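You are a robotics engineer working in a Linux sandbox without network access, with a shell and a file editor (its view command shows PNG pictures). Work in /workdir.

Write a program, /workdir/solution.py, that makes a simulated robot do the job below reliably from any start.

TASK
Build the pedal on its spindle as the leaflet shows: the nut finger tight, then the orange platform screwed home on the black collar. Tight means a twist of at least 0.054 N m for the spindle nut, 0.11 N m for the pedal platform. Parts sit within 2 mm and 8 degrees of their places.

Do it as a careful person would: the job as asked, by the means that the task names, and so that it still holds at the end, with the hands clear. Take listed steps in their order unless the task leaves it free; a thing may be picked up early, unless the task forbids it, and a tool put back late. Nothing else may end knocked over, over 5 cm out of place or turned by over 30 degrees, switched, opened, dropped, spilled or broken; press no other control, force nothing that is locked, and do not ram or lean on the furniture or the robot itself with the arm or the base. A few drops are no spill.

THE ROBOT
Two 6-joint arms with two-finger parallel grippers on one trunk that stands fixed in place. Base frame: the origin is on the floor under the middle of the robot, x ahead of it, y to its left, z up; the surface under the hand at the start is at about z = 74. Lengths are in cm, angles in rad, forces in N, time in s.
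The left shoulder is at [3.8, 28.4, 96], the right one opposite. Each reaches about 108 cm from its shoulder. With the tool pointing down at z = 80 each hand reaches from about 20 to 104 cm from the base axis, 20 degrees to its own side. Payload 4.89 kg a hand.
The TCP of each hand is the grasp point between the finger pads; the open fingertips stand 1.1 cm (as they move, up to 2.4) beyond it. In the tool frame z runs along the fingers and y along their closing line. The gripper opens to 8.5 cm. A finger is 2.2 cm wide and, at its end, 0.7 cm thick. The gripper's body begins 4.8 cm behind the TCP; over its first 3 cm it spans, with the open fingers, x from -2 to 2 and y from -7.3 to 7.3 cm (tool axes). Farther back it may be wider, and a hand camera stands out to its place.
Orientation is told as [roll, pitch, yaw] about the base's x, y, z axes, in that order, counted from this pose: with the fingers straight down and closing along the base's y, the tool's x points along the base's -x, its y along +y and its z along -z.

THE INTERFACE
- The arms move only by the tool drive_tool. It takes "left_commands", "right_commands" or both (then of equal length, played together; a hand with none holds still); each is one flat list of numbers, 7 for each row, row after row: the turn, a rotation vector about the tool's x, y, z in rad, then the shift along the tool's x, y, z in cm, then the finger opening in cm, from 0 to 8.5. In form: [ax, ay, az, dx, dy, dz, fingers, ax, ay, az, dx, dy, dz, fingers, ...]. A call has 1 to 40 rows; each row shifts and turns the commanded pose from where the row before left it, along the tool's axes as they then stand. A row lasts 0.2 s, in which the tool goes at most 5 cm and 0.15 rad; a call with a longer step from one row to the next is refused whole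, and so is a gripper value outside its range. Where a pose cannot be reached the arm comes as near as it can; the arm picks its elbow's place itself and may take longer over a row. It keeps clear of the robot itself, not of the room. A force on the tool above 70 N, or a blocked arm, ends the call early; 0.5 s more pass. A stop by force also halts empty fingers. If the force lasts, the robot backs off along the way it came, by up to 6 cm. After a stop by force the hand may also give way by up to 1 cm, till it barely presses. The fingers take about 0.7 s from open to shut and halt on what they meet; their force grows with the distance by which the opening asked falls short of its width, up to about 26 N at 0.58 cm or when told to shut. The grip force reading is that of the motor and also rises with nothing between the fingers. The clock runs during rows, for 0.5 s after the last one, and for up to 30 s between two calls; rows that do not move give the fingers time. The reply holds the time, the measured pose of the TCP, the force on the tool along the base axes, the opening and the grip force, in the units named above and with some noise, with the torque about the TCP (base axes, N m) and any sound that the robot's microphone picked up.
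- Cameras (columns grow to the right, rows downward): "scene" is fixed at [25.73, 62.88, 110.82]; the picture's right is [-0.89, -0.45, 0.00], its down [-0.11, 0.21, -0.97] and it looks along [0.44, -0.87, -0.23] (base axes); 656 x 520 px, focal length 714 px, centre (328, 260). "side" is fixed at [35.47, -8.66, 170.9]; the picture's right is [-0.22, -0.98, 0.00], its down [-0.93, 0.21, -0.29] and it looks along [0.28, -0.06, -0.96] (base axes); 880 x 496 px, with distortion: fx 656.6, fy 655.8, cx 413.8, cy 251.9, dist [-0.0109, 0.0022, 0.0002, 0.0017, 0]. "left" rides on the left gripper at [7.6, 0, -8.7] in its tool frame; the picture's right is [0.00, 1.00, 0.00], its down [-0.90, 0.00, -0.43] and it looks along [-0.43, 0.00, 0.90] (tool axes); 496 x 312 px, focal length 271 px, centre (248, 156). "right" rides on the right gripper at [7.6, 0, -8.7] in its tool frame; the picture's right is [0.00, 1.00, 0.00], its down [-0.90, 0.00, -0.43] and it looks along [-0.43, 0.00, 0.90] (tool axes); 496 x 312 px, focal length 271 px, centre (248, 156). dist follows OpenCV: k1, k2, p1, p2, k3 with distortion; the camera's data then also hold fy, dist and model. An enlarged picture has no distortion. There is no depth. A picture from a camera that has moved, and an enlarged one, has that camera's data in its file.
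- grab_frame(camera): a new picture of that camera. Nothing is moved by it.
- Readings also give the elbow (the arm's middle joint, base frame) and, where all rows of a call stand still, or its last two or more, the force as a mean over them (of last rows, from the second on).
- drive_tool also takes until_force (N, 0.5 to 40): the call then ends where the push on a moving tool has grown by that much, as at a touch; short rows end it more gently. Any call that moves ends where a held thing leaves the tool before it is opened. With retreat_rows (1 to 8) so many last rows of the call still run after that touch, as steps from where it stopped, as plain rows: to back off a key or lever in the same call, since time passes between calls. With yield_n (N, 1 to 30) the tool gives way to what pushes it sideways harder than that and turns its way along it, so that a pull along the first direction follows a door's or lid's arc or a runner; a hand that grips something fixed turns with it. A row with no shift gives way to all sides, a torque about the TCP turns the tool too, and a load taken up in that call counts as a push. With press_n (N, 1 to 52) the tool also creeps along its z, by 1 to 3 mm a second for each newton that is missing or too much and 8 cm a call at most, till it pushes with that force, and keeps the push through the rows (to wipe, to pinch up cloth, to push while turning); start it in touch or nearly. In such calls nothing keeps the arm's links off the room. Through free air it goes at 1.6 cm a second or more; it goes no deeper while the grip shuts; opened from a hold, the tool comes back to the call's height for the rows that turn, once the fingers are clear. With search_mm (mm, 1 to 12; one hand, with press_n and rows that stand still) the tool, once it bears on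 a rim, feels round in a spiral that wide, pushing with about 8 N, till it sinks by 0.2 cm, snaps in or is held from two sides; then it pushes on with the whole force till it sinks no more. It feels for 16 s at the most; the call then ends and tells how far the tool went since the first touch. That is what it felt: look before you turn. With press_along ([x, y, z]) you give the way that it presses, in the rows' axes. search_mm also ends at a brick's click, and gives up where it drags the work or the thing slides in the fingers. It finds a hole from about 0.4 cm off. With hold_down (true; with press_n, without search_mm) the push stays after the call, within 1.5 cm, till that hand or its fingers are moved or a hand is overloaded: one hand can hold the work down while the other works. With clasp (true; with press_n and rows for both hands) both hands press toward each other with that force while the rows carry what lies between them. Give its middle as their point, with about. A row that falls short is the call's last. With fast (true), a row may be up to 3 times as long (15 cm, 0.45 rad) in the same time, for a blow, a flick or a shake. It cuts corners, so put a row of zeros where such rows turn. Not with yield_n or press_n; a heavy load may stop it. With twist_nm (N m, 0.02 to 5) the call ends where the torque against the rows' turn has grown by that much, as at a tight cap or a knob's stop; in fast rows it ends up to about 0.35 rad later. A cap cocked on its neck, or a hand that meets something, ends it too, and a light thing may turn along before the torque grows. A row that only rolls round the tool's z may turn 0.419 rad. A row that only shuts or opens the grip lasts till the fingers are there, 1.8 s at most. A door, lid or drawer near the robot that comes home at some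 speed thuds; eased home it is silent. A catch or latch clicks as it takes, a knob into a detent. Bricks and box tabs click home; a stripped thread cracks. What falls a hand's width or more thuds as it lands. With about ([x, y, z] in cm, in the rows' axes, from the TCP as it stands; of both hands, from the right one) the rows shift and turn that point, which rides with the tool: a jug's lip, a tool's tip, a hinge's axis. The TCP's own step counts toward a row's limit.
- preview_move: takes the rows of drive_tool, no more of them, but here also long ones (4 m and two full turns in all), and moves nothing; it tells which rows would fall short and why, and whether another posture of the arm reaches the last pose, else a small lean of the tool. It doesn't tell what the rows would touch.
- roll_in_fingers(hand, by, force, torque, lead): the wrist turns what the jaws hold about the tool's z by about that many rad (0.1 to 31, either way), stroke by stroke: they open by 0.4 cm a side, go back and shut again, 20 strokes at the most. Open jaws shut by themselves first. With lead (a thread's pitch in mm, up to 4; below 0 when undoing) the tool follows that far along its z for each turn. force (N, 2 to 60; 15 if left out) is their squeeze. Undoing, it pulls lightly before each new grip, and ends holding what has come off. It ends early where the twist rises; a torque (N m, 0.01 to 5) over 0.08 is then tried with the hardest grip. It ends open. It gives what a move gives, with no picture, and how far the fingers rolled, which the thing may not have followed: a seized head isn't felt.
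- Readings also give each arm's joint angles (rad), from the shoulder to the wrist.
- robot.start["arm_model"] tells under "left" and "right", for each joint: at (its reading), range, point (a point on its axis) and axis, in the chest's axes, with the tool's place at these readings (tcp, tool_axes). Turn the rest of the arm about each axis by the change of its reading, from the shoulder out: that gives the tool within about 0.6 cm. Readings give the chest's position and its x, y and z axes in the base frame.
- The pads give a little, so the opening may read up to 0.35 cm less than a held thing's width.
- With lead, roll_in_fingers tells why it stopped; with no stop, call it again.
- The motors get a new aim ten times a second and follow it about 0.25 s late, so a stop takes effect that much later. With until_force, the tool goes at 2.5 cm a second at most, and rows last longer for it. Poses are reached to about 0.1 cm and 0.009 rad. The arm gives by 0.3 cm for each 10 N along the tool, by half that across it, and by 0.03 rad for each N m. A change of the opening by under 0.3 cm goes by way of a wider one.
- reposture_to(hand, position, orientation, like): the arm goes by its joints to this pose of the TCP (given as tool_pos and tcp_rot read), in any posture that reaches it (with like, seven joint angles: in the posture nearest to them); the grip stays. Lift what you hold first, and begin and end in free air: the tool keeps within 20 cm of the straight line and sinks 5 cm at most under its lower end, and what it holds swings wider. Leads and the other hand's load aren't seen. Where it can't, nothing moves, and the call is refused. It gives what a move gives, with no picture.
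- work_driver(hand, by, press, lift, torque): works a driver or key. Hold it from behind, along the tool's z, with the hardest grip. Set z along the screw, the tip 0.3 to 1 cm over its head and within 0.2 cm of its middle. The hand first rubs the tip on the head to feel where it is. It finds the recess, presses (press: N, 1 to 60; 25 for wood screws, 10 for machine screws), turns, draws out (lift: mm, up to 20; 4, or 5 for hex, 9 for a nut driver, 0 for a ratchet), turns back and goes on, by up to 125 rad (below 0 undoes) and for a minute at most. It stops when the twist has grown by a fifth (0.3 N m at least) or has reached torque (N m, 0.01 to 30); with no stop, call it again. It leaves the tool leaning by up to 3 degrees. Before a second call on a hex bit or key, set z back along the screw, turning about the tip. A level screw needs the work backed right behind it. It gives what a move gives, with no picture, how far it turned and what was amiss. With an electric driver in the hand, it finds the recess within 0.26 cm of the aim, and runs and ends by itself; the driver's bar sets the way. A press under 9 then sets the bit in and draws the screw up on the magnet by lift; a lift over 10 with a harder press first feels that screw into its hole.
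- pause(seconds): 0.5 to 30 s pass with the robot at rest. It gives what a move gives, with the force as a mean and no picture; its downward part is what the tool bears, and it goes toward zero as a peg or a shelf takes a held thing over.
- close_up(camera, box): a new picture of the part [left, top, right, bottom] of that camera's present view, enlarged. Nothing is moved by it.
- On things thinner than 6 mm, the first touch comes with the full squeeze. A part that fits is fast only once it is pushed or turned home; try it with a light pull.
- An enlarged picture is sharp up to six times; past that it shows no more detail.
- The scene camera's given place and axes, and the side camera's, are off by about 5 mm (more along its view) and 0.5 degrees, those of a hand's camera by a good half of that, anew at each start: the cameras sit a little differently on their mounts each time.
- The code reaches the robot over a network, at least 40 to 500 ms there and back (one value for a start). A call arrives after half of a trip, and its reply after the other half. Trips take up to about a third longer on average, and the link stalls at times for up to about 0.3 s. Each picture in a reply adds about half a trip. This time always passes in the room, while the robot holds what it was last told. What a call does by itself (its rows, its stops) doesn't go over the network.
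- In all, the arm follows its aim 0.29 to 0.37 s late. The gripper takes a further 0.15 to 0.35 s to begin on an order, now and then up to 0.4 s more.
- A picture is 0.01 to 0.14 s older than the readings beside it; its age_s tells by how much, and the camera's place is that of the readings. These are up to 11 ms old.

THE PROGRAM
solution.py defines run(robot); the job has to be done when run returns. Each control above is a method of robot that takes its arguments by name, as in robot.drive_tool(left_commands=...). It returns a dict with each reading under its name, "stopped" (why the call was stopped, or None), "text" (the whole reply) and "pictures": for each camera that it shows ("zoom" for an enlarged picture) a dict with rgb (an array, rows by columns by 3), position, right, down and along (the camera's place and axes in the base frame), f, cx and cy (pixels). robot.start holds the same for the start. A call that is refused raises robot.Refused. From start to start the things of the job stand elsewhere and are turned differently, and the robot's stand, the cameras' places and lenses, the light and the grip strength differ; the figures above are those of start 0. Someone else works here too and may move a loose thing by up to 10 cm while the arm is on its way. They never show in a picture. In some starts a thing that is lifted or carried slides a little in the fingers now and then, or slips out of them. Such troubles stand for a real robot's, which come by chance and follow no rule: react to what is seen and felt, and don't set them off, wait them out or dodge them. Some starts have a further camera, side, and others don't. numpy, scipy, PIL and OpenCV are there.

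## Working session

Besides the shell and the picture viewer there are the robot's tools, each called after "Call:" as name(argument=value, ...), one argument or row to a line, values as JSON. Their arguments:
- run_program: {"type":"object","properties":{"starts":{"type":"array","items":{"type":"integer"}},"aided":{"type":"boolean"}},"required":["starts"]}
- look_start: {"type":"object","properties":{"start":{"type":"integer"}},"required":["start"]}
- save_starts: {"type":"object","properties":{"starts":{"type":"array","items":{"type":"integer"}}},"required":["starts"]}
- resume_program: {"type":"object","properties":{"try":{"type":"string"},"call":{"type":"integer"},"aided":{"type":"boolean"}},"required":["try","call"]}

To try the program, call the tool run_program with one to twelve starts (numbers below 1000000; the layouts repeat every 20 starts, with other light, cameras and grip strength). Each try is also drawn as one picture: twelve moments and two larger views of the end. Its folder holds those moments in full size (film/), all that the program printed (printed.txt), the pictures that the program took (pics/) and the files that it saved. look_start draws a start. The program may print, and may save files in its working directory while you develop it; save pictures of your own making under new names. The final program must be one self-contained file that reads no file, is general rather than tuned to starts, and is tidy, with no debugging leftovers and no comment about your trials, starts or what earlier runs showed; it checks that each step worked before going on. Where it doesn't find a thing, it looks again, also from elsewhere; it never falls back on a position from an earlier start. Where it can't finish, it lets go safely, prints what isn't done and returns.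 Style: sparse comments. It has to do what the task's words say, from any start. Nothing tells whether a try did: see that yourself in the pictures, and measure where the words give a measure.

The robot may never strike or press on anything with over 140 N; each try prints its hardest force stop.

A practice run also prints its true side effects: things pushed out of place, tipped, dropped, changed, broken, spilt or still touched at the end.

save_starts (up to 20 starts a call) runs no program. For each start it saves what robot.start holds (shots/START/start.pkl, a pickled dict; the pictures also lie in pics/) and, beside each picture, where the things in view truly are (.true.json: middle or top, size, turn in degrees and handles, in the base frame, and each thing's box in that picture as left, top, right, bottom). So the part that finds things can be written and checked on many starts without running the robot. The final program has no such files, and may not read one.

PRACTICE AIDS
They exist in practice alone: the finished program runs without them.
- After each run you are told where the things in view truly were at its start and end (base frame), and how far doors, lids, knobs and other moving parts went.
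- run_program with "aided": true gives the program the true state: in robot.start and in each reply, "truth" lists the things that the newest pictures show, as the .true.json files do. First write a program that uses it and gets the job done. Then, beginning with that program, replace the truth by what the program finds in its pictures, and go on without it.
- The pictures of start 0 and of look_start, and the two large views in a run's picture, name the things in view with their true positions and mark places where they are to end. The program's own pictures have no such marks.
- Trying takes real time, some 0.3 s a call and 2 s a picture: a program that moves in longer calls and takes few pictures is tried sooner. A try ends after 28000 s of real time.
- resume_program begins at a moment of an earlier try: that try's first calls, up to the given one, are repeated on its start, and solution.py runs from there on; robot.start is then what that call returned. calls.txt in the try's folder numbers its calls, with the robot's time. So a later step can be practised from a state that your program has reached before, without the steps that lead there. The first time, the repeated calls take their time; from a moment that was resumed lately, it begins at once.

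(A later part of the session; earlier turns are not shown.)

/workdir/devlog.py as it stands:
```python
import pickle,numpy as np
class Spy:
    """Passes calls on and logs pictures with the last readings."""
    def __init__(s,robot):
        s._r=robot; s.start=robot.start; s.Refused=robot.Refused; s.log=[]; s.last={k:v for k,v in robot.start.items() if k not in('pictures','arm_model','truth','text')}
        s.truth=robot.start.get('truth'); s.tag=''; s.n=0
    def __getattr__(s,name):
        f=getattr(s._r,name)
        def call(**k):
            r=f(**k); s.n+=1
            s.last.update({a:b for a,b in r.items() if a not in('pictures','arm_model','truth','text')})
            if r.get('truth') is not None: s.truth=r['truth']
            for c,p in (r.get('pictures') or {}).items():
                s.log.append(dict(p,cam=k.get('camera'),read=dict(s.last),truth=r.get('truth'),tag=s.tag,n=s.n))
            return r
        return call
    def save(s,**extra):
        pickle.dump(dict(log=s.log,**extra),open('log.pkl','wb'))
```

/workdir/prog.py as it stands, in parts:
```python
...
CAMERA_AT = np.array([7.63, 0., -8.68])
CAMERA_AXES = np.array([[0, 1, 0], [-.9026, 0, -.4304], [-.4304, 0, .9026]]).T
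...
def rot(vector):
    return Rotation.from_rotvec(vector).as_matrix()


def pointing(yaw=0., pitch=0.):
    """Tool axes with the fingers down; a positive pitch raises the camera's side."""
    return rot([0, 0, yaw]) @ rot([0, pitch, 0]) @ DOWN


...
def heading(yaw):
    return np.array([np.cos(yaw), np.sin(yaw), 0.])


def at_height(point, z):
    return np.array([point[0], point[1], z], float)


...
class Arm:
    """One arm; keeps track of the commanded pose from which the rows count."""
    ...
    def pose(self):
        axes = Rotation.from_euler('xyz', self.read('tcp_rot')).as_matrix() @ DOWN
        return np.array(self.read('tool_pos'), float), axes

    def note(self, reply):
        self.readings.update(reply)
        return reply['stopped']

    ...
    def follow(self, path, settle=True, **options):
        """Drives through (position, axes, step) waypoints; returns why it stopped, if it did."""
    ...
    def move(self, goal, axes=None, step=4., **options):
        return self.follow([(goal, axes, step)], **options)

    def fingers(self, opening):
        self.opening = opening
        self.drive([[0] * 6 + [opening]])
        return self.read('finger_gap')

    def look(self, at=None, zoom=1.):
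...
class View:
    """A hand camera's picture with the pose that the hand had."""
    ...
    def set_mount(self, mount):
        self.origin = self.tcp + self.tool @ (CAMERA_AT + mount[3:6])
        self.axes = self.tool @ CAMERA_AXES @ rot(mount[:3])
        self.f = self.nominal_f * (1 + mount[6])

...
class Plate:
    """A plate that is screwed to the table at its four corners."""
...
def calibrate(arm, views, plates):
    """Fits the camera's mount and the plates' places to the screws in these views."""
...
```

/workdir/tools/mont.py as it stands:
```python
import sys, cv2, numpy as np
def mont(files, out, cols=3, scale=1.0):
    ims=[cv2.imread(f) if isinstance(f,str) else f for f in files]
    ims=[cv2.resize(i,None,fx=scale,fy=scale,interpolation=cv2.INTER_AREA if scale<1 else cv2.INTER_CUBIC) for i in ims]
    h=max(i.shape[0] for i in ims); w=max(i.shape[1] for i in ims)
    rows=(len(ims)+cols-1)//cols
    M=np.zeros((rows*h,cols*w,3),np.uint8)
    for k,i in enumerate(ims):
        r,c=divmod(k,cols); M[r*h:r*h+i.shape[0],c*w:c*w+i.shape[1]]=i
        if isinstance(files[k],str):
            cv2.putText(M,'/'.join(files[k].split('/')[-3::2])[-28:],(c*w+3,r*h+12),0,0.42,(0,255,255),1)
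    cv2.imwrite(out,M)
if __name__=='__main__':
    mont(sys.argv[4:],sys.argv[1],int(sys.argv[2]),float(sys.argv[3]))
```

Call:
run_program(
  starts=[11,14,15,18],
  aided=true,
)

```text
start 11: the program ran to its end; ended at 123 s after 73 calls; force stops 0; side effects: none; picture: runs/012_start11/film.png
truly, at the start (base frame, cm): spindle seal middle [63.2, 11.5, 76.2], turned -90.0 degrees; lock collar middle [71.6, 12.7, 75.9], turned -175.0 degrees; pedal bearing middle [63.1, 8.0, 75.0], turned -90.0 degrees; pedal bearing middle [68.4, 6.1, 75.0], turned -99.0 degrees; bearing sleeve middle [68.2, 9.0, 77.1], turned -90.0 degrees; spindle nut middle [67.7, -26.7, 75.1], turned -97.0 degrees; pedal platform middle [72.7, -24.0, 81.0], turned -90.0 degrees; yellow plug middle [57.7, -43.6, 74.6], turned 0.0 degrees; red plug middle [64.1, -43.6, 74.6], turned 0.0 degrees; white plug middle [60.9, -50.0, 74.6], turned 0.0 degrees; blue plug middle [67.3, -50.0, 74.6], turned 0.0 degrees; leaflet middle [91.3, -7.0, 87.3], turned -89.0 degrees
truly, at the end (base frame, cm): spindle seal middle [63.2, 11.5, 76.2], turned -90.0 degrees; lock collar middle [71.6, 12.7, 75.9], turned -175.0 degrees; pedal bearing middle [63.1, 8.0, 75.0], turned -90.0 degrees; pedal bearing middle [68.4, 6.1, 75.0], turned -99.0 degrees; bearing sleeve middle [68.2, 9.0, 77.1], turned -90.0 degrees; spindle nut middle [67.7, -26.7, 75.1], turned -97.0 degrees; pedal platform middle [72.7, -24.0, 81.0], turned -90.0 degrees; yellow plug middle [57.7, -43.6, 74.6], turned 0.0 degrees; red plug middle [64.1, -43.6, 74.6], turned 0.0 degrees; white plug middle [60.9, -50.0, 74.6], turned 0.0 degrees; blue plug middle [67.3, -50.0, 74.6], turned 0.0 degrees
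wall 1797929426.1455097
left 0 -0.35 [56.1 -0.1 91.7] [-0.1  -0.05 -0.13] None 4.7
left -1.1 0 [66.6  4.2 92.3] [ 0.06  0.13 -0.05] None 8.2
left 0 0 [64.  -0.1 92.3] [-0.05  0.07  0.05] None 11.6
left 0 0.45 [72.1 -0.1 94.7] [ 0.11  0.11 -0.05] None 14.1
left 1.1 0 [66.6 -4.4 92.3] [-0.12  0.13  0.09] None 17.6
left 0.5 -0.35 [57.7 -6.2 91.7] [-0.05 -0.01  0.12] None 20.3
cal left 43 0.113 [0.0025, -0.0037, -0.0005, -0.4216, 0.1706, 0.2411, -0.0022, 74.8694, 69.1552, -6.9816, -0.0025, 68.212, 9.0152, -0.0038]
True
{'name': 'spindle seal', 'centre': [63.2, 11.5, 76.2], 'size': [1.8, 1.8, 0.4], 'yaw': -90.0, 'tilt': 0, 'foot_top_z': [76.0, 76.4]}
{'name': 'lock collar', 'centre': [71.6, 12.7, 75.9], 'size': [2.2, 2.2, 1.8], 'yaw': -175.0, 'tilt': 90, 'foot_top_z': [74.4, 77.4]}
{'name': 'pedal bearing', 'centre': [63.1, 8.0, 75.0], 'size': [1.3, 1.3, 0.5], 'yaw': -90.0, 'tilt': 0, 'foot_top_z': [74.8, 75.3]}
{'name': 'pedal bearing', 'centre': [68.4, 6.1, 75.0], 'size': [1.3, 1.3, 0.5], 'yaw': -99.0, 'tilt': 0, 'foot_top_z': [74.8, 75.3]}
{'name': 'bearing sleeve', 'centre': [68.2, 9.0, 77.1], 'size': [1.0, 1.0, 2.2], 'yaw': -90.0, 'tilt': 0, 'foot_top_z': [76.0, 78.2]}
right 0 -0.35 [ 56.1 -14.1  91.7] [ 0.11 -0.1  -0.05] None 80.5
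right -1.1 0 [66.6 -9.8 92.3] [-0.08  0.01 -0.01] None 84.0
right 0 0 [ 64.  -14.1  92.3] [-0.07 -0.    0.04] None 87.3
right 0 0.45 [ 72.1 -14.1  94.7] [-0.    0.17 -0.05] None 90.0
right 1.1 0 [ 66.6 -18.4  92.3] [-0.06 -0.04  0.  ] None 93.5
right 0.5 -0.35 [ 57.7 -20.2  91.7] [ 0.    0.11 -0.03] None 96.2
cal right 38 0.117 [-0.0028, 0.0034, 0.0002, 0.1646, -0.2419, -0.5007, 0.0027, 74.9538, 69.1257, -6.9898, 0.0049, 69.2285, -23.9817, 0.006]
True
{'name': 'spindle nut', 'centre': [67.7, -26.7, 75.1], 'size': [1.0, 1.2, 0.7], 'yaw': -97.0, 'tilt': 0, 'foot_top_z': [74.8, 75.5]}
{'name': 'pedal platform', 'centre': [72.7, -24.0, 81.0], 'size': [9.5, 2.0, 10.1], 'yaw': -90.0, 'tilt': 0, 'foot_top_z': [76.0, 86.1]}
wall 1797929535.6067498 122.7

start 14: the program ran to its end; ended at 105 s after 73 calls; force stops 0; side effects: none; picture: runs/012_start14/film.png
truly, at the start (base frame, cm): spindle seal middle [58.2, 16.5, 76.2], turned -90.0 degrees; lock collar middle [68.0, 11.5, 76.9], turned -90.0 degrees; pedal bearing middle [58.2, 11.5, 76.2], turned -90.0 degrees; pedal bearing middle [68.2, 15.2, 75.4], turned -166.0 degrees; bearing sleeve middle [63.2, 14.0, 77.1], turned -90.0 degrees; spindle nut middle [62.4, -20.6, 75.1], turned -108.0 degrees; pedal platform middle [67.7, -19.0, 81.0], turned -90.0 degrees; yellow plug middle [52.7, -38.6, 74.6], turned 0.0 degrees; red plug middle [59.1, -38.6, 74.6], turned 0.0 degrees; white plug middle [55.9, -45.0, 74.6], turned 0.0 degrees; blue plug middle [62.3, -45.0, 74.6], turned 0.0 degrees; leaflet middle [84.2, -8.3, 87.3], turned -86.0 degrees
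truly, at the end (base frame, cm): spindle seal middle [58.2, 16.5, 76.2], turned -90.0 degrees; lock collar middle [68.0, 11.5, 76.9], turned -90.0 degrees; pedal bearing middle [58.2, 11.5, 76.2], turned -90.0 degrees; pedal bearing middle [68.2, 15.2, 75.4], turned -166.0 degrees; bearing sleeve middle [63.2, 14.0, 77.1], turned -90.0 degrees; spindle nut middle [62.4, -20.6, 75.1], turned -108.0 degrees; pedal platform middle [67.7, -19.0, 81.0], turned -90.0 degrees; yellow plug middle [52.7, -38.6, 74.6], turned 0.0 degrees; red plug middle [59.1, -38.6, 74.6], turned 0.0 degrees; white plug middle [55.9, -45.0, 74.6], turned 0.0 degrees; blue plug middle [62.3, -45.0, 74.6], turned 0.0 degrees
wall 1797929425.8425264
left 0 -0.35 [51.4  5.  91.7] [-0.14 -0.05  0.16] None 4.4
left -1.1 0 [61.9  9.3 92.3] [ 0.04 -0.13 -0.03] None 7.4
left 0 0 [59.3  5.  92.3] [-0.05 -0.01 -0.01] None 10.3
left 0 0.45 [67.4  5.  94.7] [-0.11 -0.   -0.18] None 12.3
left 1.1 0 [61.9  0.7 92.3] [-0.06  0.01  0.11] None 15.3
left 0.5 -0.35 [53.  -1.1 91.7] [ 0.03 -0.04 -0.1 ] None 17.6
cal left 43 0.067 [-0.0036, 0.0004, 0.0005, 0.0573, -0.0671, 0.21, 0.0002, 74.8511, 64.1583, -1.9796, -0.001, 63.171, 14.0181, -0.0006]
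True
{'name': 'spindle seal', 'centre': [58.2, 16.5, 76.2], 'size': [1.8, 1.8, 0.4], 'yaw': -90.0, 'tilt': 0, 'foot_top_z': [76.0, 76.4]}
{'name': 'lock collar', 'centre': [68.0, 11.5, 76.9], 'size': [2.2, 2.2, 1.8], 'yaw': -90.0, 'tilt': 0, 'foot_top_z': [76.0, 77.8]}
{'name': 'pedal bearing', 'centre': [58.2, 11.5, 76.2], 'size': [1.3, 1.3, 0.5], 'yaw': -90.0, 'tilt': 0, 'foot_top_z': [76.0, 76.5]}
{'name': 'pedal bearing', 'centre': [68.2, 15.2, 75.4], 'size': [1.3, 1.3, 0.5], 'yaw': -166.0, 'tilt': 90, 'foot_top_z': [74.7, 76.2]}
{'name': 'bearing sleeve', 'centre': [63.2, 14.0, 77.1], 'size': [1.0, 1.0, 2.2], 'yaw': -90.0, 'tilt': 0, 'foot_top_z': [76.0, 78.2]}
right 0 -0.35 [51.4 -9.  91.7] [ 0.01 -0.04 -0.12] None 69.0
right -1.1 0 [61.9 -4.7 92.3] [ 0.02 -0.12  0.09] None 72.1
right 0 0 [59.3 -9.  92.3] [-0.09 -0.08 -0.06] None 74.9
right 0 0.45 [67.4 -9.  94.7] [-0.04 -0.11  0.14] None 76.9
right 1.1 0 [ 61.9 -13.3  92.3] [ 0.07  0.1  -0.12] None 79.9
right 0.5 -0.35 [ 53.  -15.1  91.7] [-0.07 -0.03  0.01] None 82.1
cal right 36 0.074 [0.0009, -0.0044, 0.0049, -0.136, 0.3038, 0.369, -0.0022, 74.9424, 64.234, -2.0115, -0.0065, 64.1302, -19.0019, -0.0057]
True
{'name': 'spindle nut', 'centre': [62.4, -20.6, 75.1], 'size': [1.0, 1.2, 0.7], 'yaw': -108.0, 'tilt': 0, 'foot_top_z': [74.8, 75.5]}
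{'name': 'pedal platform', 'centre': [67.7, -19.0, 81.0], 'size': [9.5, 2.0, 10.1], 'yaw': -90.0, 'tilt': 0, 'foot_top_z': [76.0, 86.1]}
wall 1797929528.8078365 104.5

start 15: the program ran to its end; ended at 117 s after 73 calls; force stops 0; side effects: none; picture: runs/012_start15/film.png
truly, at the start (base frame, cm): spindle seal middle [58.2, 16.5, 76.2], turned -90.0 degrees; lock collar middle [69.5, 15.7, 75.7], turned 60.0 degrees; pedal bearing middle [58.2, 12.7, 75.0], turned -84.0 degrees; pedal bearing middle [68.0, 16.6, 76.2], turned -92.0 degrees; bearing sleeve middle [63.2, 14.0, 77.1], turned -90.0 degrees; spindle nut middle [61.5, -20.9, 75.1], turned -98.0 degrees; pedal platform middle [67.7, -19.0, 81.0], turned -90.0 degrees; yellow plug middle [52.7, -38.6, 74.6], turned 0.0 degrees; red plug middle [59.1, -38.6, 74.6], turned 0.0 degrees
truly, at the end (base frame, cm): spindle seal middle [58.2, 16.5, 76.2], turned -90.0 degrees; lock collar middle [69.5, 15.7, 75.7], turned 60.0 degrees; pedal bearing middle [58.2, 12.7, 75.0], turned -84.0 degrees; pedal bearing middle [68.0, 16.6, 76.2], turned -92.0 degrees; bearing sleeve middle [63.2, 14.0, 77.1], turned -90.0 degrees; spindle nut middle [61.5, -20.9, 75.1], turned -98.0 degrees; pedal platform middle [67.7, -19.0, 81.0], turned -90.0 degrees; yellow plug middle [52.7, -38.6, 74.6], turned 0.0 degrees; red plug middle [59.1, -38.6, 74.6], turned 0.0 degrees; white plug middle [55.9, -45.0, 74.6], turned 0.0 degrees; blue plug middle [62.3, -45.0, 74.6], turned 0.0 degrees
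wall 1797929424.96148
left 0 -0.35 [50.9  5.4 91.7] [-0.01  0.03  0.1 ] None 5.1
left -1.1 0 [61.4  9.7 92.3] [ 0.    0.09 -0.03] None 8.4
left 0 0 [58.7  5.4 92.3] [ 0.   -0.02  0.02] None 11.6
left 0 0.45 [66.9  5.4 94.7] [-0.04 -0.    0.04] None 13.8
left 1.1 0 [61.4  1.1 92.3] [ 0.04 -0.01  0.02] None 17.1
left 0.5 -0.35 [52.5 -0.7 91.7] [-0.02  0.06  0.08] None 19.7
cal left 41 0.133 [0.0028, -0.0024, -0.0046, -0.5851, -0.1013, 0.1276, -0.0055, 74.9194, 64.1718, -1.9871, -0.0023, 63.1995, 14.0246, -0.0014]
True
{'name': 'spindle seal', 'centre': [58.2, 16.5, 76.2], 'size': [1.8, 1.8, 0.4], 'yaw': -90.0, 'tilt': 0, 'foot_top_z': [76.0, 76.4]}
{'name': 'lock collar', 'centre': [69.5, 15.7, 75.7], 'size': [2.2, 2.2, 1.8], 'yaw': 60.0, 'tilt': 180, 'foot_top_z': [74.8, 76.6]}
{'name': 'pedal bearing', 'centre': [58.2, 12.7, 75.0], 'size': [1.3, 1.3, 0.5], 'yaw': -84.0, 'tilt': 0, 'foot_top_z': [74.8, 75.3]}
{'name': 'pedal bearing', 'centre': [68.0, 16.6, 76.2], 'size': [1.3, 1.3, 0.5], 'yaw': -92.0, 'tilt': 0, 'foot_top_z': [76.0, 76.5]}
{'name': 'bearing sleeve', 'centre': [63.2, 14.0, 77.1], 'size': [1.0, 1.0, 2.2], 'yaw': -90.0, 'tilt': 0, 'foot_top_z': [76.0, 78.2]}
right 0 -0.35 [50.9 -8.6 91.7] [-0.05 -0.12 -0.03] None 76.7
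right -1.1 0 [61.4 -4.3 92.3] [ 0.   -0.    0.04] None 80.2
right 0 0 [58.7 -8.6 92.3] [-0.01 -0.02  0.08] None 83.4
right 0 0.45 [66.9 -8.6 94.7] [-0.01  0.02  0.07] None 85.7
right 1.1 0 [ 61.4 -12.9  92.3] [ 0.03 -0.09  0.04] None 89.0
right 0.5 -0.35 [ 52.5 -14.7  91.7] [-0.07 -0.03  0.01] None 91.5
cal right 38 0.094 [0.0036, 0.0012, -0.0043, -0.1527, -0.1066, 0.4922, 0.001, 74.9066, 64.2058, -2.0006, -0.0009, 64.1831, -18.9894, -0.0003]
True
{'name': 'spindle nut', 'centre': [61.5, -20.9, 75.1], 'size': [1.0, 1.2, 0.7], 'yaw': -98.0, 'tilt': 0, 'foot_top_z': [74.8, 75.5]}
{'name': 'pedal platform', 'centre': [67.7, -19.0, 81.0], 'size': [9.5, 2.0, 10.1], 'yaw': -90.0, 'tilt': 0, 'foot_top_z': [76.0, 86.1]}
wall 1797929531.748659 116.6

start 18: the program ran to its end; ended at 112 s after 73 calls; force stops 0; side effects: none; picture: runs/012_start18/film.png
truly, at the start (base frame, cm): spindle seal middle [58.2, 16.5, 76.2], turned -90.0 degrees; lock collar middle [68.0, 11.5, 76.9], turned -90.0 degrees; pedal bearing middle [58.4, 12.9, 75.0], turned -87.0 degrees; pedal bearing middle [67.1, 16.0, 75.5], turned -65.0 degrees; bearing sleeve middle [63.2, 14.0, 77.1], turned -90.0 degrees; spindle nut middle [64.1, -14.9, 75.1], turned -86.0 degrees; pedal platform middle [67.7, -19.0, 81.0], turned -90.0 degrees; leaflet middle [83.6, -1.2, 87.3], turned -92.0 degrees; red plug middle [59.1, -38.6, 74.6], turned 0.0 degrees; yellow plug middle [52.7, -38.6, 74.6], turned 0.0 degrees; white plug middle [55.9, -45.0, 74.6], turned 0.0 degrees; blue plug middle [62.3, -45.0, 74.6], turned 0.0 degrees
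truly, at the end (base frame, cm): spindle seal middle [58.2, 16.5, 76.2], turned -90.0 degrees; lock collar middle [68.0, 11.5, 76.9], turned -90.0 degrees; pedal bearing middle [58.4, 12.9, 75.0], turned -87.0 degrees; pedal bearing middle [67.1, 16.0, 75.5], turned -65.0 degrees; bearing sleeve middle [63.2, 14.0, 77.1], turned -90.0 degrees; spindle nut middle [64.1, -14.9, 75.1], turned -86.0 degrees; pedal platform middle [67.7, -19.0, 81.0], turned -90.0 degrees; yellow plug middle [52.7, -38.6, 74.6], turned 0.0 degrees; red plug middle [59.1, -38.6, 74.6], turned 0.0 degrees; white plug middle [55.9, -45.0, 74.6], turned 0.0 degrees; blue plug middle [62.3, -45.0, 74.6], turned 0.0 degrees
wall 1797929424.8487296
left 0 -0.35 [51.9  4.8 91.7] [-0.19  0.04  0.37] None 5.0
left -1.1 0 [62.4  9.1 92.3] [ 0.12 -0.06 -0.09] None 8.2
left 0 0 [59.7  4.8 92.3] [-0.03 -0.04 -0.12] None 11.2
left 0 0.45 [67.8  4.8 94.7] [-0.11 -0.11 -0.09] None 13.4
left 1.1 0 [62.4  0.5 92.3] [-0.08 -0.07  0.01] None 16.6
left 0.5 -0.35 [53.4 -1.3 91.7] [0.01 0.02 0.11] None 18.9
cal left 45 0.115 [0.0047, 0.0003, 0.009, 0.0775, 0.2481, -0.2778, -0.0042, 74.9245, 64.1673, -1.9815, -0.0017, 63.2071, 13.9995, -0.0026]
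True
{'name': 'spindle seal', 'centre': [58.2, 16.5, 76.2], 'size': [1.8, 1.8, 0.4], 'yaw': -90.0, 'tilt': 0, 'foot_top_z': [76.0, 76.4]}
{'name': 'lock collar', 'centre': [68.0, 11.5, 76.9], 'size': [2.2, 2.2, 1.8], 'yaw': -90.0, 'tilt': 0, 'foot_top_z': [76.0, 77.8]}
{'name': 'pedal bearing', 'centre': [58.4, 12.9, 75.0], 'size': [1.3, 1.3, 0.5], 'yaw': -87.0, 'tilt': 0, 'foot_top_z': [74.8, 75.3]}
{'name': 'pedal bearing', 'centre': [67.1, 16.0, 75.5], 'size': [1.3, 1.3, 0.5], 'yaw': -65.0, 'tilt': 58, 'foot_top_z': [74.7, 76.3]}
{'name': 'bearing sleeve', 'centre': [63.2, 14.0, 77.1], 'size': [1.0, 1.0, 2.2], 'yaw': -90.0, 'tilt': 0, 'foot_top_z': [76.0, 78.2]}
right 0 -0.35 [51.9 -9.2 91.7] [ 0.1   0.17 -0.12] None 73.8
right -1.1 0 [62.4 -4.9 92.3] [-0.11  0.02 -0.06] None 76.9
right 0 0 [59.7 -9.2 92.3] [-0.04  0.05  0.09] None 79.9
right 0 0.45 [67.8 -9.2 94.7] [-0.21  0.12 -0.07] None 82.1
right 1.1 0 [ 62.4 -13.5  92.3] [ 0.08  0.03 -0.1 ] None 85.3
right 0.5 -0.35 [ 53.4 -15.3  91.7] [ 0.18 -0.17 -0.03] None 87.6
cal right 39 0.092 [0.0038, -0.0027, 0.0037, 0.0875, 0.2031, -0.2811, -0.0003, 74.8809, 64.1426, -1.9975, -0.0001, 64.151, -18.9888, 0.0014]
True
{'name': 'spindle nut', 'centre': [64.1, -14.9, 75.1], 'size': [1.0, 1.2, 0.7], 'yaw': -86.0, 'tilt': 0, 'foot_top_z': [74.8, 75.5]}
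{'name': 'pedal platform', 'centre': [67.7, -19.0, 81.0], 'size': [9.5, 2.0, 10.1], 'yaw': -90.0, 'tilt': 0, 'foot_top_z': [76.0, 86.1]}
wall 1797929528.353599 111.6
```

```bash
cd /workdir; ls runs; grep -h wall runs/01[2-9]*/printed.txt
```

```text
002_start0
004_start0
005_start0
006_start0
007_start0
008_start0
009_start0
010_start0
011_start0
012_start11
012_start14
012_start15
012_start18
wall 1797929426.1455097
wall 1797929535.6067498 122.7
wall 1797929425.8425264
wall 1797929528.8078365 104.5
wall 1797929424.96148
wall 1797929531.748659 116.6
wall 1797929424.8487296
wall 1797929528.353599 111.6
```

```bash
cd /workdir; cat > tools/ld.py <<'E'
import sys,pickle; sys.path.insert(0,'/workdir')
import numpy as np, cv2
import prog
from prog import *
def load(run):
    return pickle.load(open(f'/workdir/runs/{run}/log.pkl','rb'))
def mkview(p,mount=None):
    a=Arm(None,p['cam'],p['read'])
    if mount is not None: a.mount=mount
    v=View(a,p); v.tag=p['tag']; v.truth=p['truth']; v.side=p['cam']; v.n=p.get('n'); return v
E
cat > /tmp/t.py <<'E'
sys_=__import__('sys'); sys_.path.insert(0,'/workdir/tools')
from ld import *
for s in(11,14,15,18):
    D=load(f'012_start{s}')
    for h in('left','right'):
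        P=[p for p in D['log'] if p['cam']==h]
        # picture pose = base * reading * mount
        V=[mkview(p) for p in P]
        def res(x):
            o=[]
            for p,v in zip(P,V):
                A=np.array([p['right'],p['down'],p['along']]).T
                c=v.tcp+v.tool@(CAMERA_AT+x[3:6]); B=v.tool@CAMERA_AXES@rot(x[:3])
                c=rot(x[6:9])@(c-[65,0,85])+[65,0,85]+x[9:12]; B=rot(x[6:9])@B
                o+=[*(c-p['position']),*(20*Rotation.from_matrix(B@A.T).as_rotvec())]
            return np.array(o)
        f=least_squares(res,np.zeros(12)); print(s,h,f.x.round(4),np.abs(f.fun).max().round(3),f.fun.std().round(4))
        for mode in('read','pic'):
            a=Arm(None,h,P[0]['read']); vs=[mkview(p) for p in P if p['tag']=='cal']
            if mode=='pic':
                for v,p in zip(vs,P):
                    A=np.array([p['right'],p['down'],p['along']]).T
                    v.tool=A@np.linalg.inv(CAMERA_AXES); v.tcp=p['position']-v.tool@CAMERA_AT; v.set_mount(np.zeros(7))
            pl=[Plate(n,m,y) for n,m,y in D['cal'][h][1]]
            calibrate(a,vs,pl)
E
python3 /tmp/t.py
```

```text
11 left [ 0.0007 -0.0006  0.0003 -0.0095 -0.0066  0.0434 -0.0009 -0.0001 -0.0007
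 -0.0757 -0.067  -0.0026] 0.046 0.0163
cal left 43 0.114 [0.0025, -0.0037, -0.0005, -0.421, 0.1708, 0.2411, -0.0022, 74.8695, 69.1551, -6.9817, -0.0025, 68.2121, 9.0151, -0.0038]
cal left 43 0.106 [0.0012, -0.0009, 0.0003, -0.3982, 0.0816, 0.1332, -0.0021, 74.9269, 69.074, -7.0985, -0.0037, 68.1496, 8.8992, -0.0044]
11 right [ 0.0006 -0.0009  0.001   0.006   0.002  -0.0302 -0.0009  0.0002  0.0002
  0.0107  0.0677 -0.0042] 0.046 0.0165
cal right 38 0.118 [-0.0028, 0.0033, 0.0002, 0.1645, -0.2409, -0.5008, 0.0027, 74.9541, 69.1264, -6.9897, 0.0048, 69.2276, -23.9817, 0.0059]
cal right 39 0.074 [-0.0027, -0.0009, 0.0076, 0.0672, -0.1127, -0.3664, -0.0029, 75.0157, 69.2092, -6.9712, -0.0041, 69.1401, -23.9622, -0.0041]
14 left [ 0.0005 -0.0002 -0.0001 -0.0146 -0.0039 -0.023  -0.0004 -0.0002 -0.0006
  0.0752 -0.0727 -0.0753] 0.057 0.0153
cal left 43 0.067 [-0.0036, 0.0004, 0.0005, 0.0571, -0.0672, 0.2102, 0.0002, 74.8512, 64.1583, -1.9796, -0.001, 63.1709, 14.0181, -0.0006]
cal left 43 0.069 [-0.0018, -0.0016, 0.0053, -0.051, -0.0082, 0.354, -0.006, 74.7776, 64.1821, -2.0855, -0.0071, 63.2934, 13.9227, -0.0061]
14 right [ 4.000e-04 -5.000e-04  8.000e-04 -1.460e-02  1.500e-02 -1.330e-02
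 -3.000e-04 -1.000e-04  7.000e-04 -1.239e-01 -1.370e-02  4.810e-02] 0.031 0.0143
cal right 36 0.073 [0.0009, -0.0044, 0.0049, -0.1364, 0.3041, 0.369, -0.0022, 74.9425, 64.2342, -2.0115, -0.0065, 64.1299, -19.002, -0.0058]
cal right 36 0.077 [0.0022, 0.0004, 0.0002, -0.1747, 0.1674, 0.3637, -0.0027, 75.0082, 64.0761, -2.0156, -0.0008, 64.0772, -19.0012, 0.0006]
15 left [ 0.0004  0.0002 -0.      0.0381 -0.004   0.0498 -0.0001  0.0011 -0.0002
  0.0723  0.0497 -0.0297] 0.054 0.0173
cal left 41 0.134 [0.0028, -0.0024, -0.0045, -0.5854, -0.1012, 0.1257, -0.0054, 74.9193, 64.1715, -1.9869, -0.0024, 63.2001, 14.0248, -0.0015]
cal left 41 0.07 [-0.0016, -0.0001, -0.0083, -0.5134, -0.1814, 0.1301, -0.0043, 74.8635, 64.2595, -1.9572, 0.0024, 63.2204, 14.0411, 0.0033]
15 right [-0.0003 -0.0002  0.0002 -0.0101  0.008   0.0171  0.0001  0.0016 -0.0002
 -0.0687 -0.0889  0.0647] 0.038 0.0139
cal right 38 0.094 [0.0037, 0.0012, -0.0043, -0.153, -0.1064, 0.4917, 0.001, 74.9068, 64.206, -2.0007, -0.0009, 64.1827, -18.9893, -0.0004]
cal right 38 0.059 [0.0037, 0.0026, -0.0068, -0.2012, -0.1778, 0.595, -0.0046, 74.9979, 64.0991, -2.113, 0.0011, 64.1166, -19.1027, 0.0016]
18 left [ 3.000e-04 -6.000e-04  1.300e-03 -1.070e-02 -4.000e-03  1.980e-02
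  6.000e-04 -1.000e-04  4.000e-04 -1.065e-01 -1.040e-02 -3.920e-02] 0.044 0.016
cal left 45 0.115 [0.0047, 0.0003, 0.009, 0.0772, 0.2484, -0.277, -0.0043, 74.9246, 64.1672, -1.9814, -0.0017, 63.2073, 13.9996, -0.0026]
cal left 45 0.103 [0.0045, 0.0017, 0.0085, 0.1193, 0.2177, -0.4448, -0.0005, 74.9365, 64.0765, -2.0004, -0.0018, 63.1173, 13.9831, -0.0024]
18 right [ 0.0006  0.      0.0011 -0.0025 -0.0056  0.0246  0.0004 -0.0007 -0.0001
  0.0631  0.0883  0.0987] 0.035 0.0132
cal right 39 0.092 [0.0038, -0.0027, 0.0037, 0.0872, 0.2026, -0.2814, -0.0003, 74.881, 64.1425, -1.9975, -0.0001, 64.1512, -18.9888, 0.0014]
cal right 40 0.088 [0.0044, -0.0066, 0.0081, 0.0076, 0.3242, -0.2619, -0.0028, 74.9837, 64.288, -1.9082, -0.0067, 64.1774, -18.8985, -0.0056]
```

```bash
cd /workdir; cat > /tmp/t.py <<'E'
sys_=__import__('sys'); sys_.path.insert(0,'/workdir/tools')
from ld import *
from mont import mont
A=[];B=[]
for s in(11,14,15,18):
    D=load(f'012_start{s}')
    for p in D['log']:
        im=p['rgb'][:,:,::-1]
        if p['tag'] in('cal',): continue
        if p['tag'] in('tray','pedal platform'): B.append(im.copy())
        else: A.append(im[46:266,138:358].copy())
mont(A[:36],'view/a.png',9,.85); mont(A[36:],'view/b.png',9,.85); mont(B,'view/c.png',4,.85)
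E
python3 /tmp/t.py
```

```text
(no output)
```

View /workdir/view/a.png

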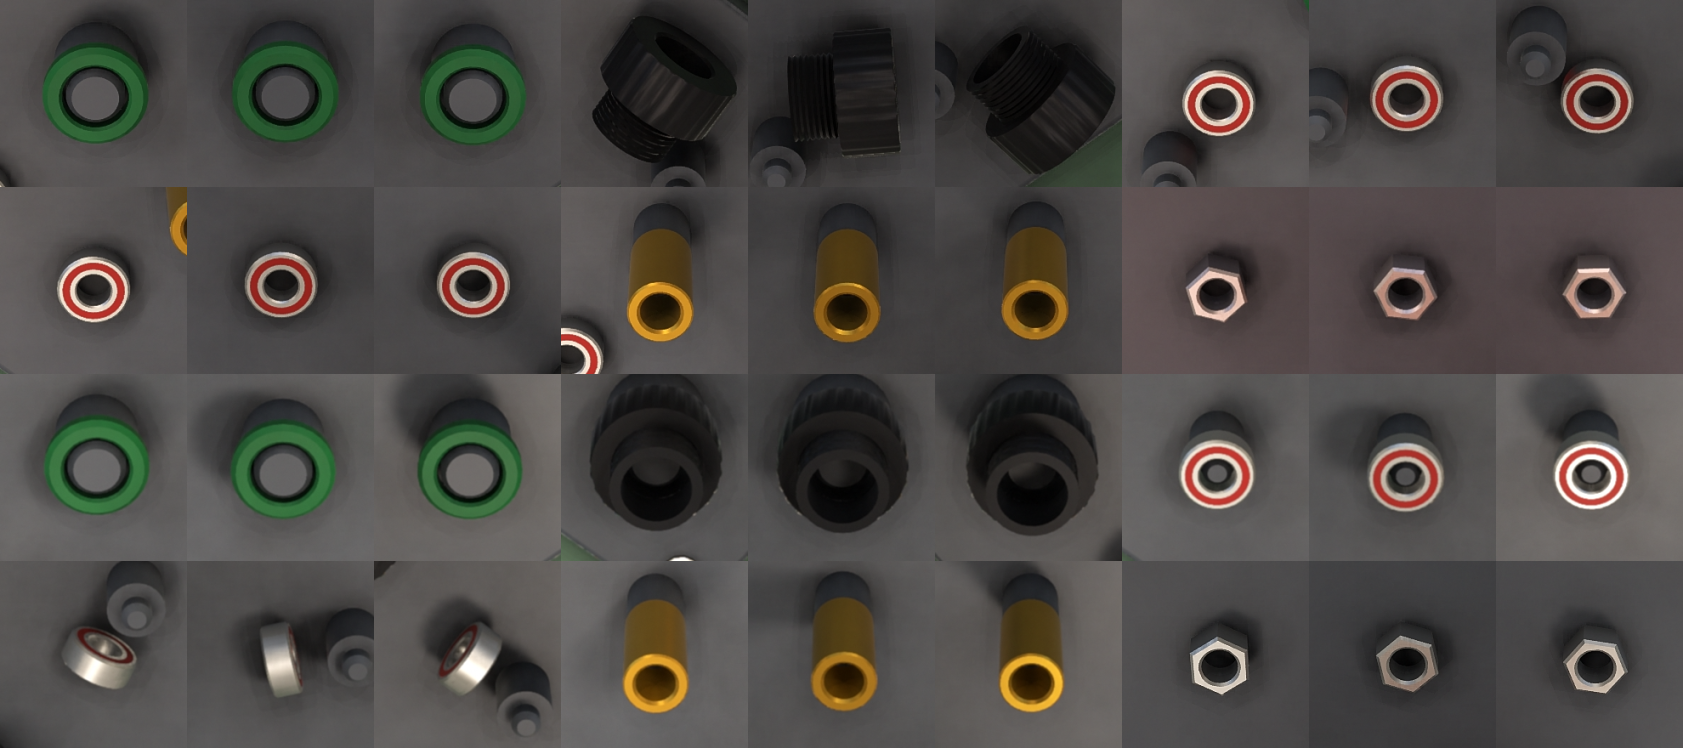

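View /workdir/view/b.png

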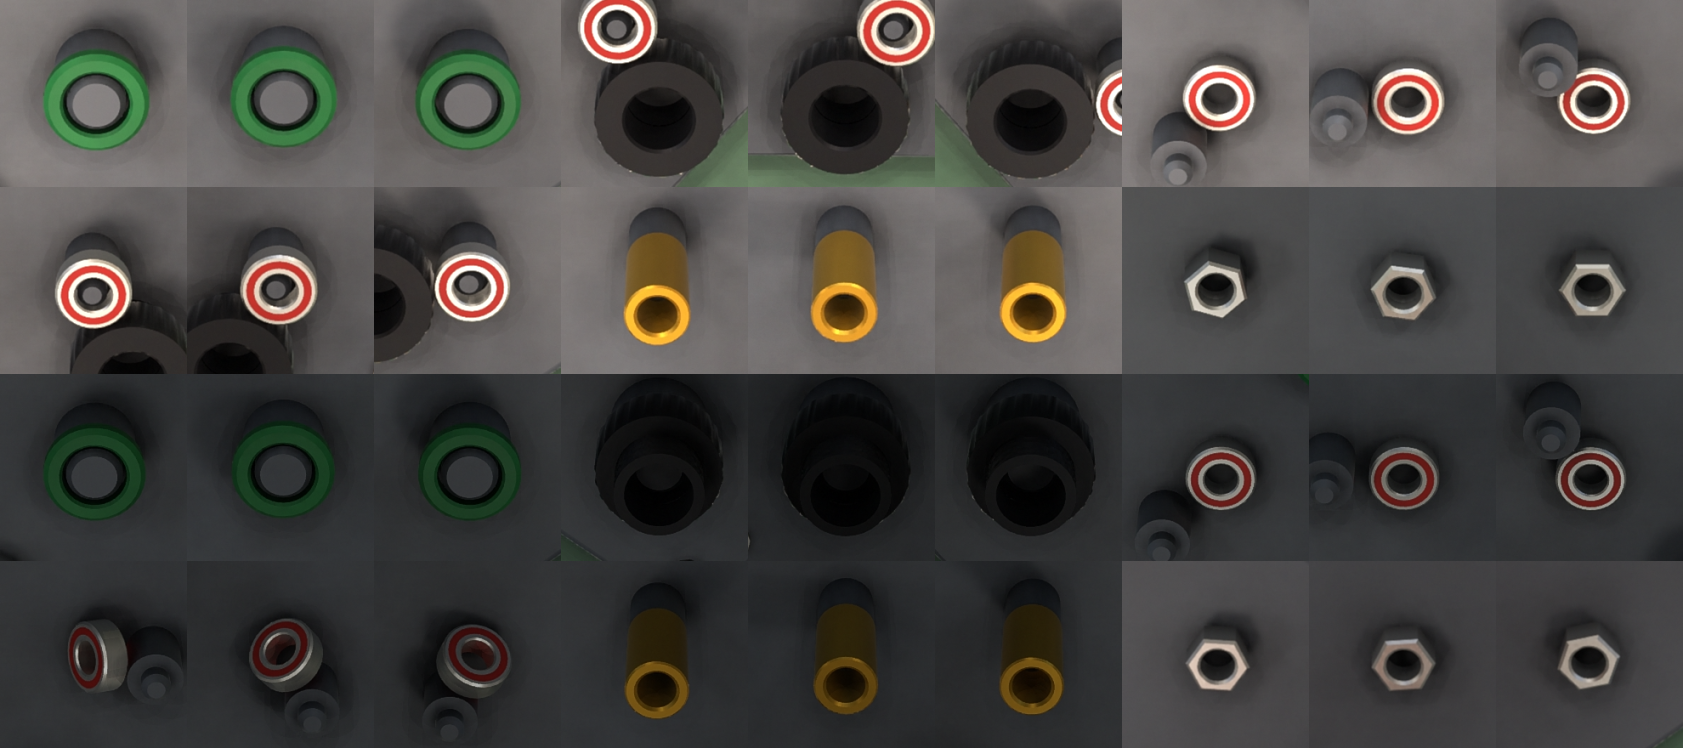

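View /workdir/view/c.png

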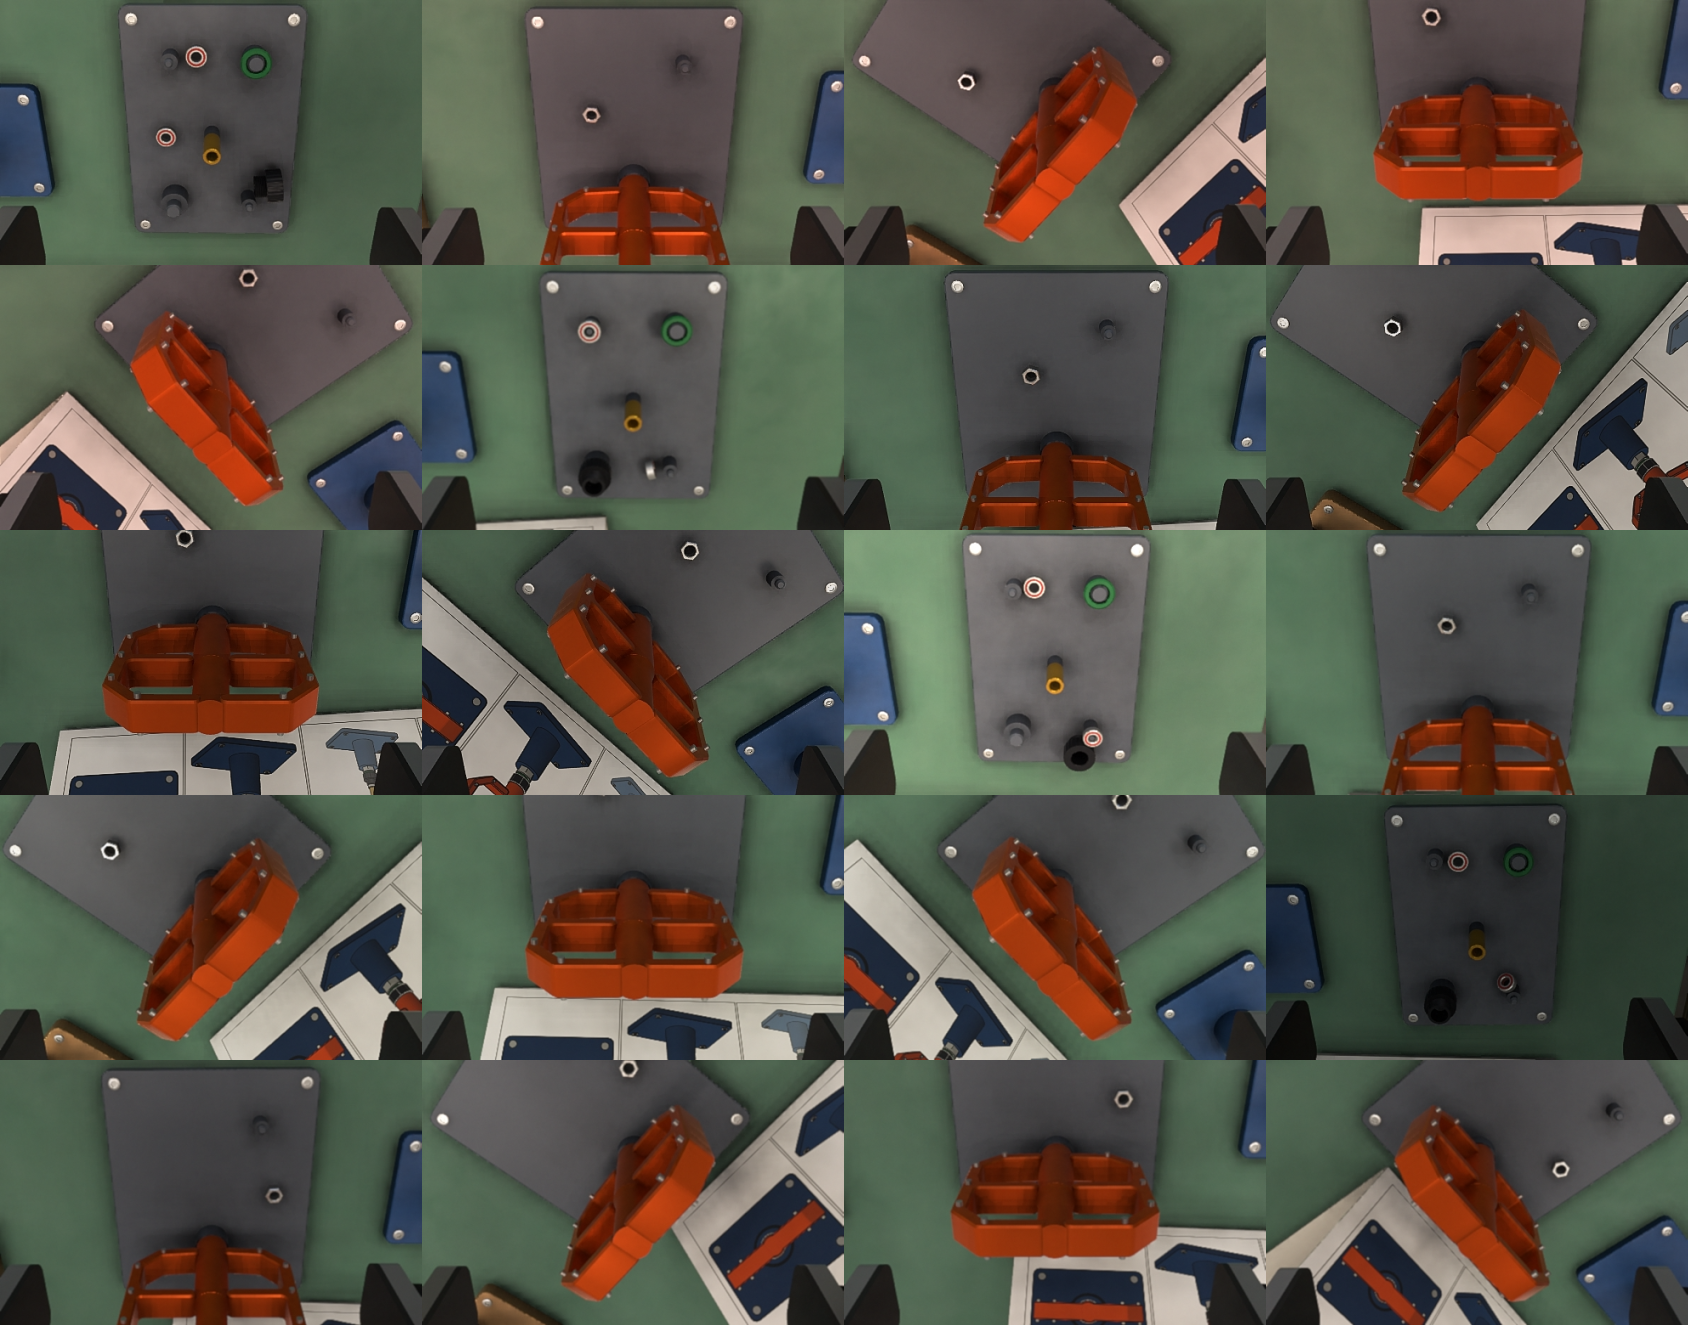

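```bash
cd /workdir; tail -5 runs/010_start0/calls.txt; cat > devutil.py <<'E'
import numpy as np
def show(a,tag,stop=None):
    r=a.readings; h=a.side
    extra=[l for l in r['text'].split('\n') if not l.startswith(('left','right','chest','clock','stopped'))]
    print(f"{tag:9s}{h[0]} t{r['clock']:.0f} at",r[h+'_tool_pos'],(a.pose()[0]-a.aim).round(2),'rpy',r[h+'_tcp_rot'],'F',r[h+'_contact_force'],'T',r[h+'_wrist_torque'],'gap',r[h+'_finger_gap'],r[h+'_grip_force'],(r['stopped'] or '')[:200],extra or '')
def rpy(R):
    from scipy.spatial.transform import Rotation
    return [float(x) for x in Rotation.from_matrix(R@np.diag([-1.,1,-1])).as_euler('xyz')]
E
cat > solution.py <<'E'
import sys; sys.path.insert(0,'/workdir')
from prog import *
from devlog import Spy
from devutil import *
def run(robot):
    robot=Spy(robot); rd={k:v for k,v in robot.start.items()}
    L,A=Arm(robot,'left',rd),Arm(robot,'right',rd)
    S=np.array([69.17,-11.98,0]); P=np.array([72.68,-28.98,0])
    def scene(box=(215,235,375,362),names=('platform','collar')):
        r=robot.close_up(camera='scene',box=list(box)); print('   ',[(t['name'],t['centre'],t['yaw'],t['tilt']) for t in r['truth'] if any(n in t['name'] for n in names)])
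    show(L,'start'); show(A,'start')
    A.fingers(3.2); A.move(at_height(A.aim,93)); R=pointing(np.pi/2)
    A.move(at_height(P,92),R); show(A,'above'); print(rd['right_joint angles'])
    A.move(at_height(P,86.1-2.2+2.41),step=1,until_force=6); show(A,'down')
    A.fingers(1.6); show(A,'g1'); A.fingers(0); show(A,'g2'); scene((280,235,440,362)); A.look(at_height(P,84),2)
    A.move(A.aim+[0,0,3],step=.7); show(A,'lift'); 
    z=A.aim[2]-3+(87.6-76)
    A.follow([(at_height(P,z),None,3),(at_height(S,z),None,3)]); show(A,'over'); scene((215,200,375,327))
    # left hand looks
    phi=-.5; H=pointing(phi+np.pi,1.45)
    grip=at_height(S,80.85)-H[:,2]*(2.41-.9)
    L.fingers(5)
    far=at_height(grip-heading(phi)*16,96)
    L.move(at_height(far,100),pointing())
    L.note(robot.reposture_to(hand='left',position=list(far),orientation=rpy(H),like=[.5,.2,0,1.7,.3,-1.57,0])); L.aim,L.aim_axes=L.pose(); show(L,'repost'); print(rd['left_joint angles'])
    L.move(at_height(grip-heading(phi)*10,86),H); show(L,'watch'); L.look(at_height(S,87),4)
    A.move(at_height(S,z-2.2),step=.2,until_force=5); show(A,'enter'); L.look(at_height(S,86),4)
    A.move(at_height(S,z-5.5),step=.3,until_force=5); show(A,'on'); L.look(at_height(S,83),4); scene()
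    robot.save()
E
```

```text
128 256.9 s close_up
129 322.2 s roll_in_fingers
130 322.3 s close_up
131 334.4 s roll_in_fingers
132 334.5 s close_up
```

Call:
resume_program(
  try="runs/010_start0",
  call=130,
  aided=true,
)

```text
start 0: the program ran to its end; ended at 356 s after 21 calls; force stops 0; side effects: pd body is still touched; picture: runs/013_start0/film.png
truly, at the start (base frame, cm): spindle seal middle [63.2, 6.5, 76.2], turned -90.0 degrees; lock collar middle [72.9, 1.5, 76.9], turned -95.0 degrees; pedal bearing middle [66.9, 1.0, 75.0], turned -82.0 degrees; pedal bearing middle [73.0, 5.2, 75.0], turned -80.0 degrees; bearing sleeve middle [68.2, 4.0, 77.1], turned -90.0 degrees; spindle nut middle [64.7, -29.0, 75.1], turned -90.0 degrees; pedal platform middle [72.7, -29.0, 81.0], turned -90.0 degrees; yellow plug middle [57.7, -48.6, 74.6], turned 0.0 degrees; red plug middle [64.1, -48.6, 74.6], turned 0.0 degrees; white plug middle [60.9, -55.0, 74.6], turned 0.0 degrees; blue plug middle [67.3, -55.0, 74.6], turned 0.0 degrees
truly, at the end (base frame, cm): spindle seal middle [69.2, -12.0, 80.6], turned -87.0 degrees; lock collar middle [69.2, -12.0, 81.7], turned -99.0 degrees; pedal bearing middle [69.2, -12.0, 82.9], turned -84.0 degrees; bearing sleeve middle [69.2, -11.9, 84.2], turned -93.0 degrees; pedal platform middle [69.2, -12.0, 87.2], turned -90.0 degrees; leaflet middle [90.6, -10.6, 87.3], turned -84.0 degrees
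start    l t322 at [55.03, 20.1, 104.94] [0. 0. 0.] rpy [0.002, 0.0, -0.004] F [-0.3, -0.6, 0.3] T [0.04, -0.01, 0.01] gap 2.07 0.1  ['6.50 times; it has an f, cx and cy of its own']
start    r t322 at [69.18, -11.97, 88.59] [0. 0. 0.] rpy [-0.004, -0.011, 0.098] F [0.5, 0.0, -0.3] T [0.01, 0.01, -0.02] gap 1.64 0.2  ['6.50 times; it has an f, cx and cy of its own']
above    r t328 at [72.75, -28.96, 92.02] [0.07 0.02 0.02] rpy [0.002, 0.0, 1.573] F [-0.9, -0.8, 0.6] T [-0.03, -0.02, 0.02] gap 3.24 0.1  
[-0.005, 0.522, 0.0, 1.485, 2.005, 1.571, -1.578]
down     r t331 at [72.62, -28.88, 86.37] [-0.06  0.1   0.06] rpy [0.002, 0.0, 1.573] F [0.7, -0.5, 0.7] T [0.0, -0.01, -0.02] gap 3.24 0.0  
g1       r t333 at [72.63, -28.89, 86.39] [-0.05  0.09  0.08] rpy [0.0, 0.0, 1.573] F [0.1, -0.1, 0.2] T [-0.01, -0.02, -0.01] gap 1.83 7.6  
g2       r t334 at [72.63, -28.89, 86.39] [-0.05  0.09  0.08] rpy [0.002, 0.0, 1.573] F [-0.3, 0.4, 0.1] T [0.01, 0.02, 0.01] gap 1.83 25.1  
    [('lock collar', [69.2, -12.0, 81.7], -99.0, 0), ('pedal platform', [72.7, -28.9, 81.0], -90.0, 1)]
lift     r t336 at [72.75, -29.01, 89.24] [ 0.07 -0.03 -0.07] rpy [0.004, -0.002, 1.573] F [0.0, 0.9, -0.8] T [0.07, 0.09, -0.04] gap 1.83 24.5  
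over     r t339 at [69.32, -11.99, 97.98] [ 0.15 -0.01  0.07] rpy [0.0, 0.0, 1.574] F [-0.4, 0.1, -0.5] T [0.03, 0.0, -0.03] gap 1.83 24.7  
    [('lock collar', [69.2, -12.0, 81.7], -99.0, 0), ('pedal platform', [69.3, -12.0, 92.6], -90.0, 0)]
repost   l t347 at [53.8, -3.57, 95.97] [0. 0. 0.] rpy [-0.004, 1.456, 2.639] F [-0.1, 0.1, -0.8] T [0.02, 0.0, 0.03] gap 5.0 0.0  
[0.592, 0.342, 0.0, 2.002, 0.656, -1.662, 0.01]
watch    l t349 at [59.1, -6.48, 86.11] [ 0.02 -0.01  0.11] rpy [0.016, 1.445, 2.658] F [-0.5, -0.5, 0.0] T [-0.03, -0.01, -0.01] gap 5.0 0.0  
enter    r t352 at [69.13, -12.01, 95.75] [-0.04 -0.03  0.04] rpy [0.002, 0.0, 1.572] F [-0.2, 0.0, -1.3] T [0.02, -0.01, 0.0] gap 1.83 24.7  
on       r t356 at [69.19, -11.99, 92.57] [ 0.02 -0.01  0.  ] rpy [0.002, 0.0, 1.572] F [0.6, 0.6, 0.6] T [0.0, -0.02, 0.03] gap 1.83 24.1 stopped in row 12 (right hand): the force on the tool changed by as much as was asked; the commanded pose now lies on the row's line, as far along as the tool got 
    [('lock collar', [69.2, -12.0, 81.7], -99.0, 0), ('pedal platform', [69.2, -12.0, 87.2], -90.0, 0)]
```

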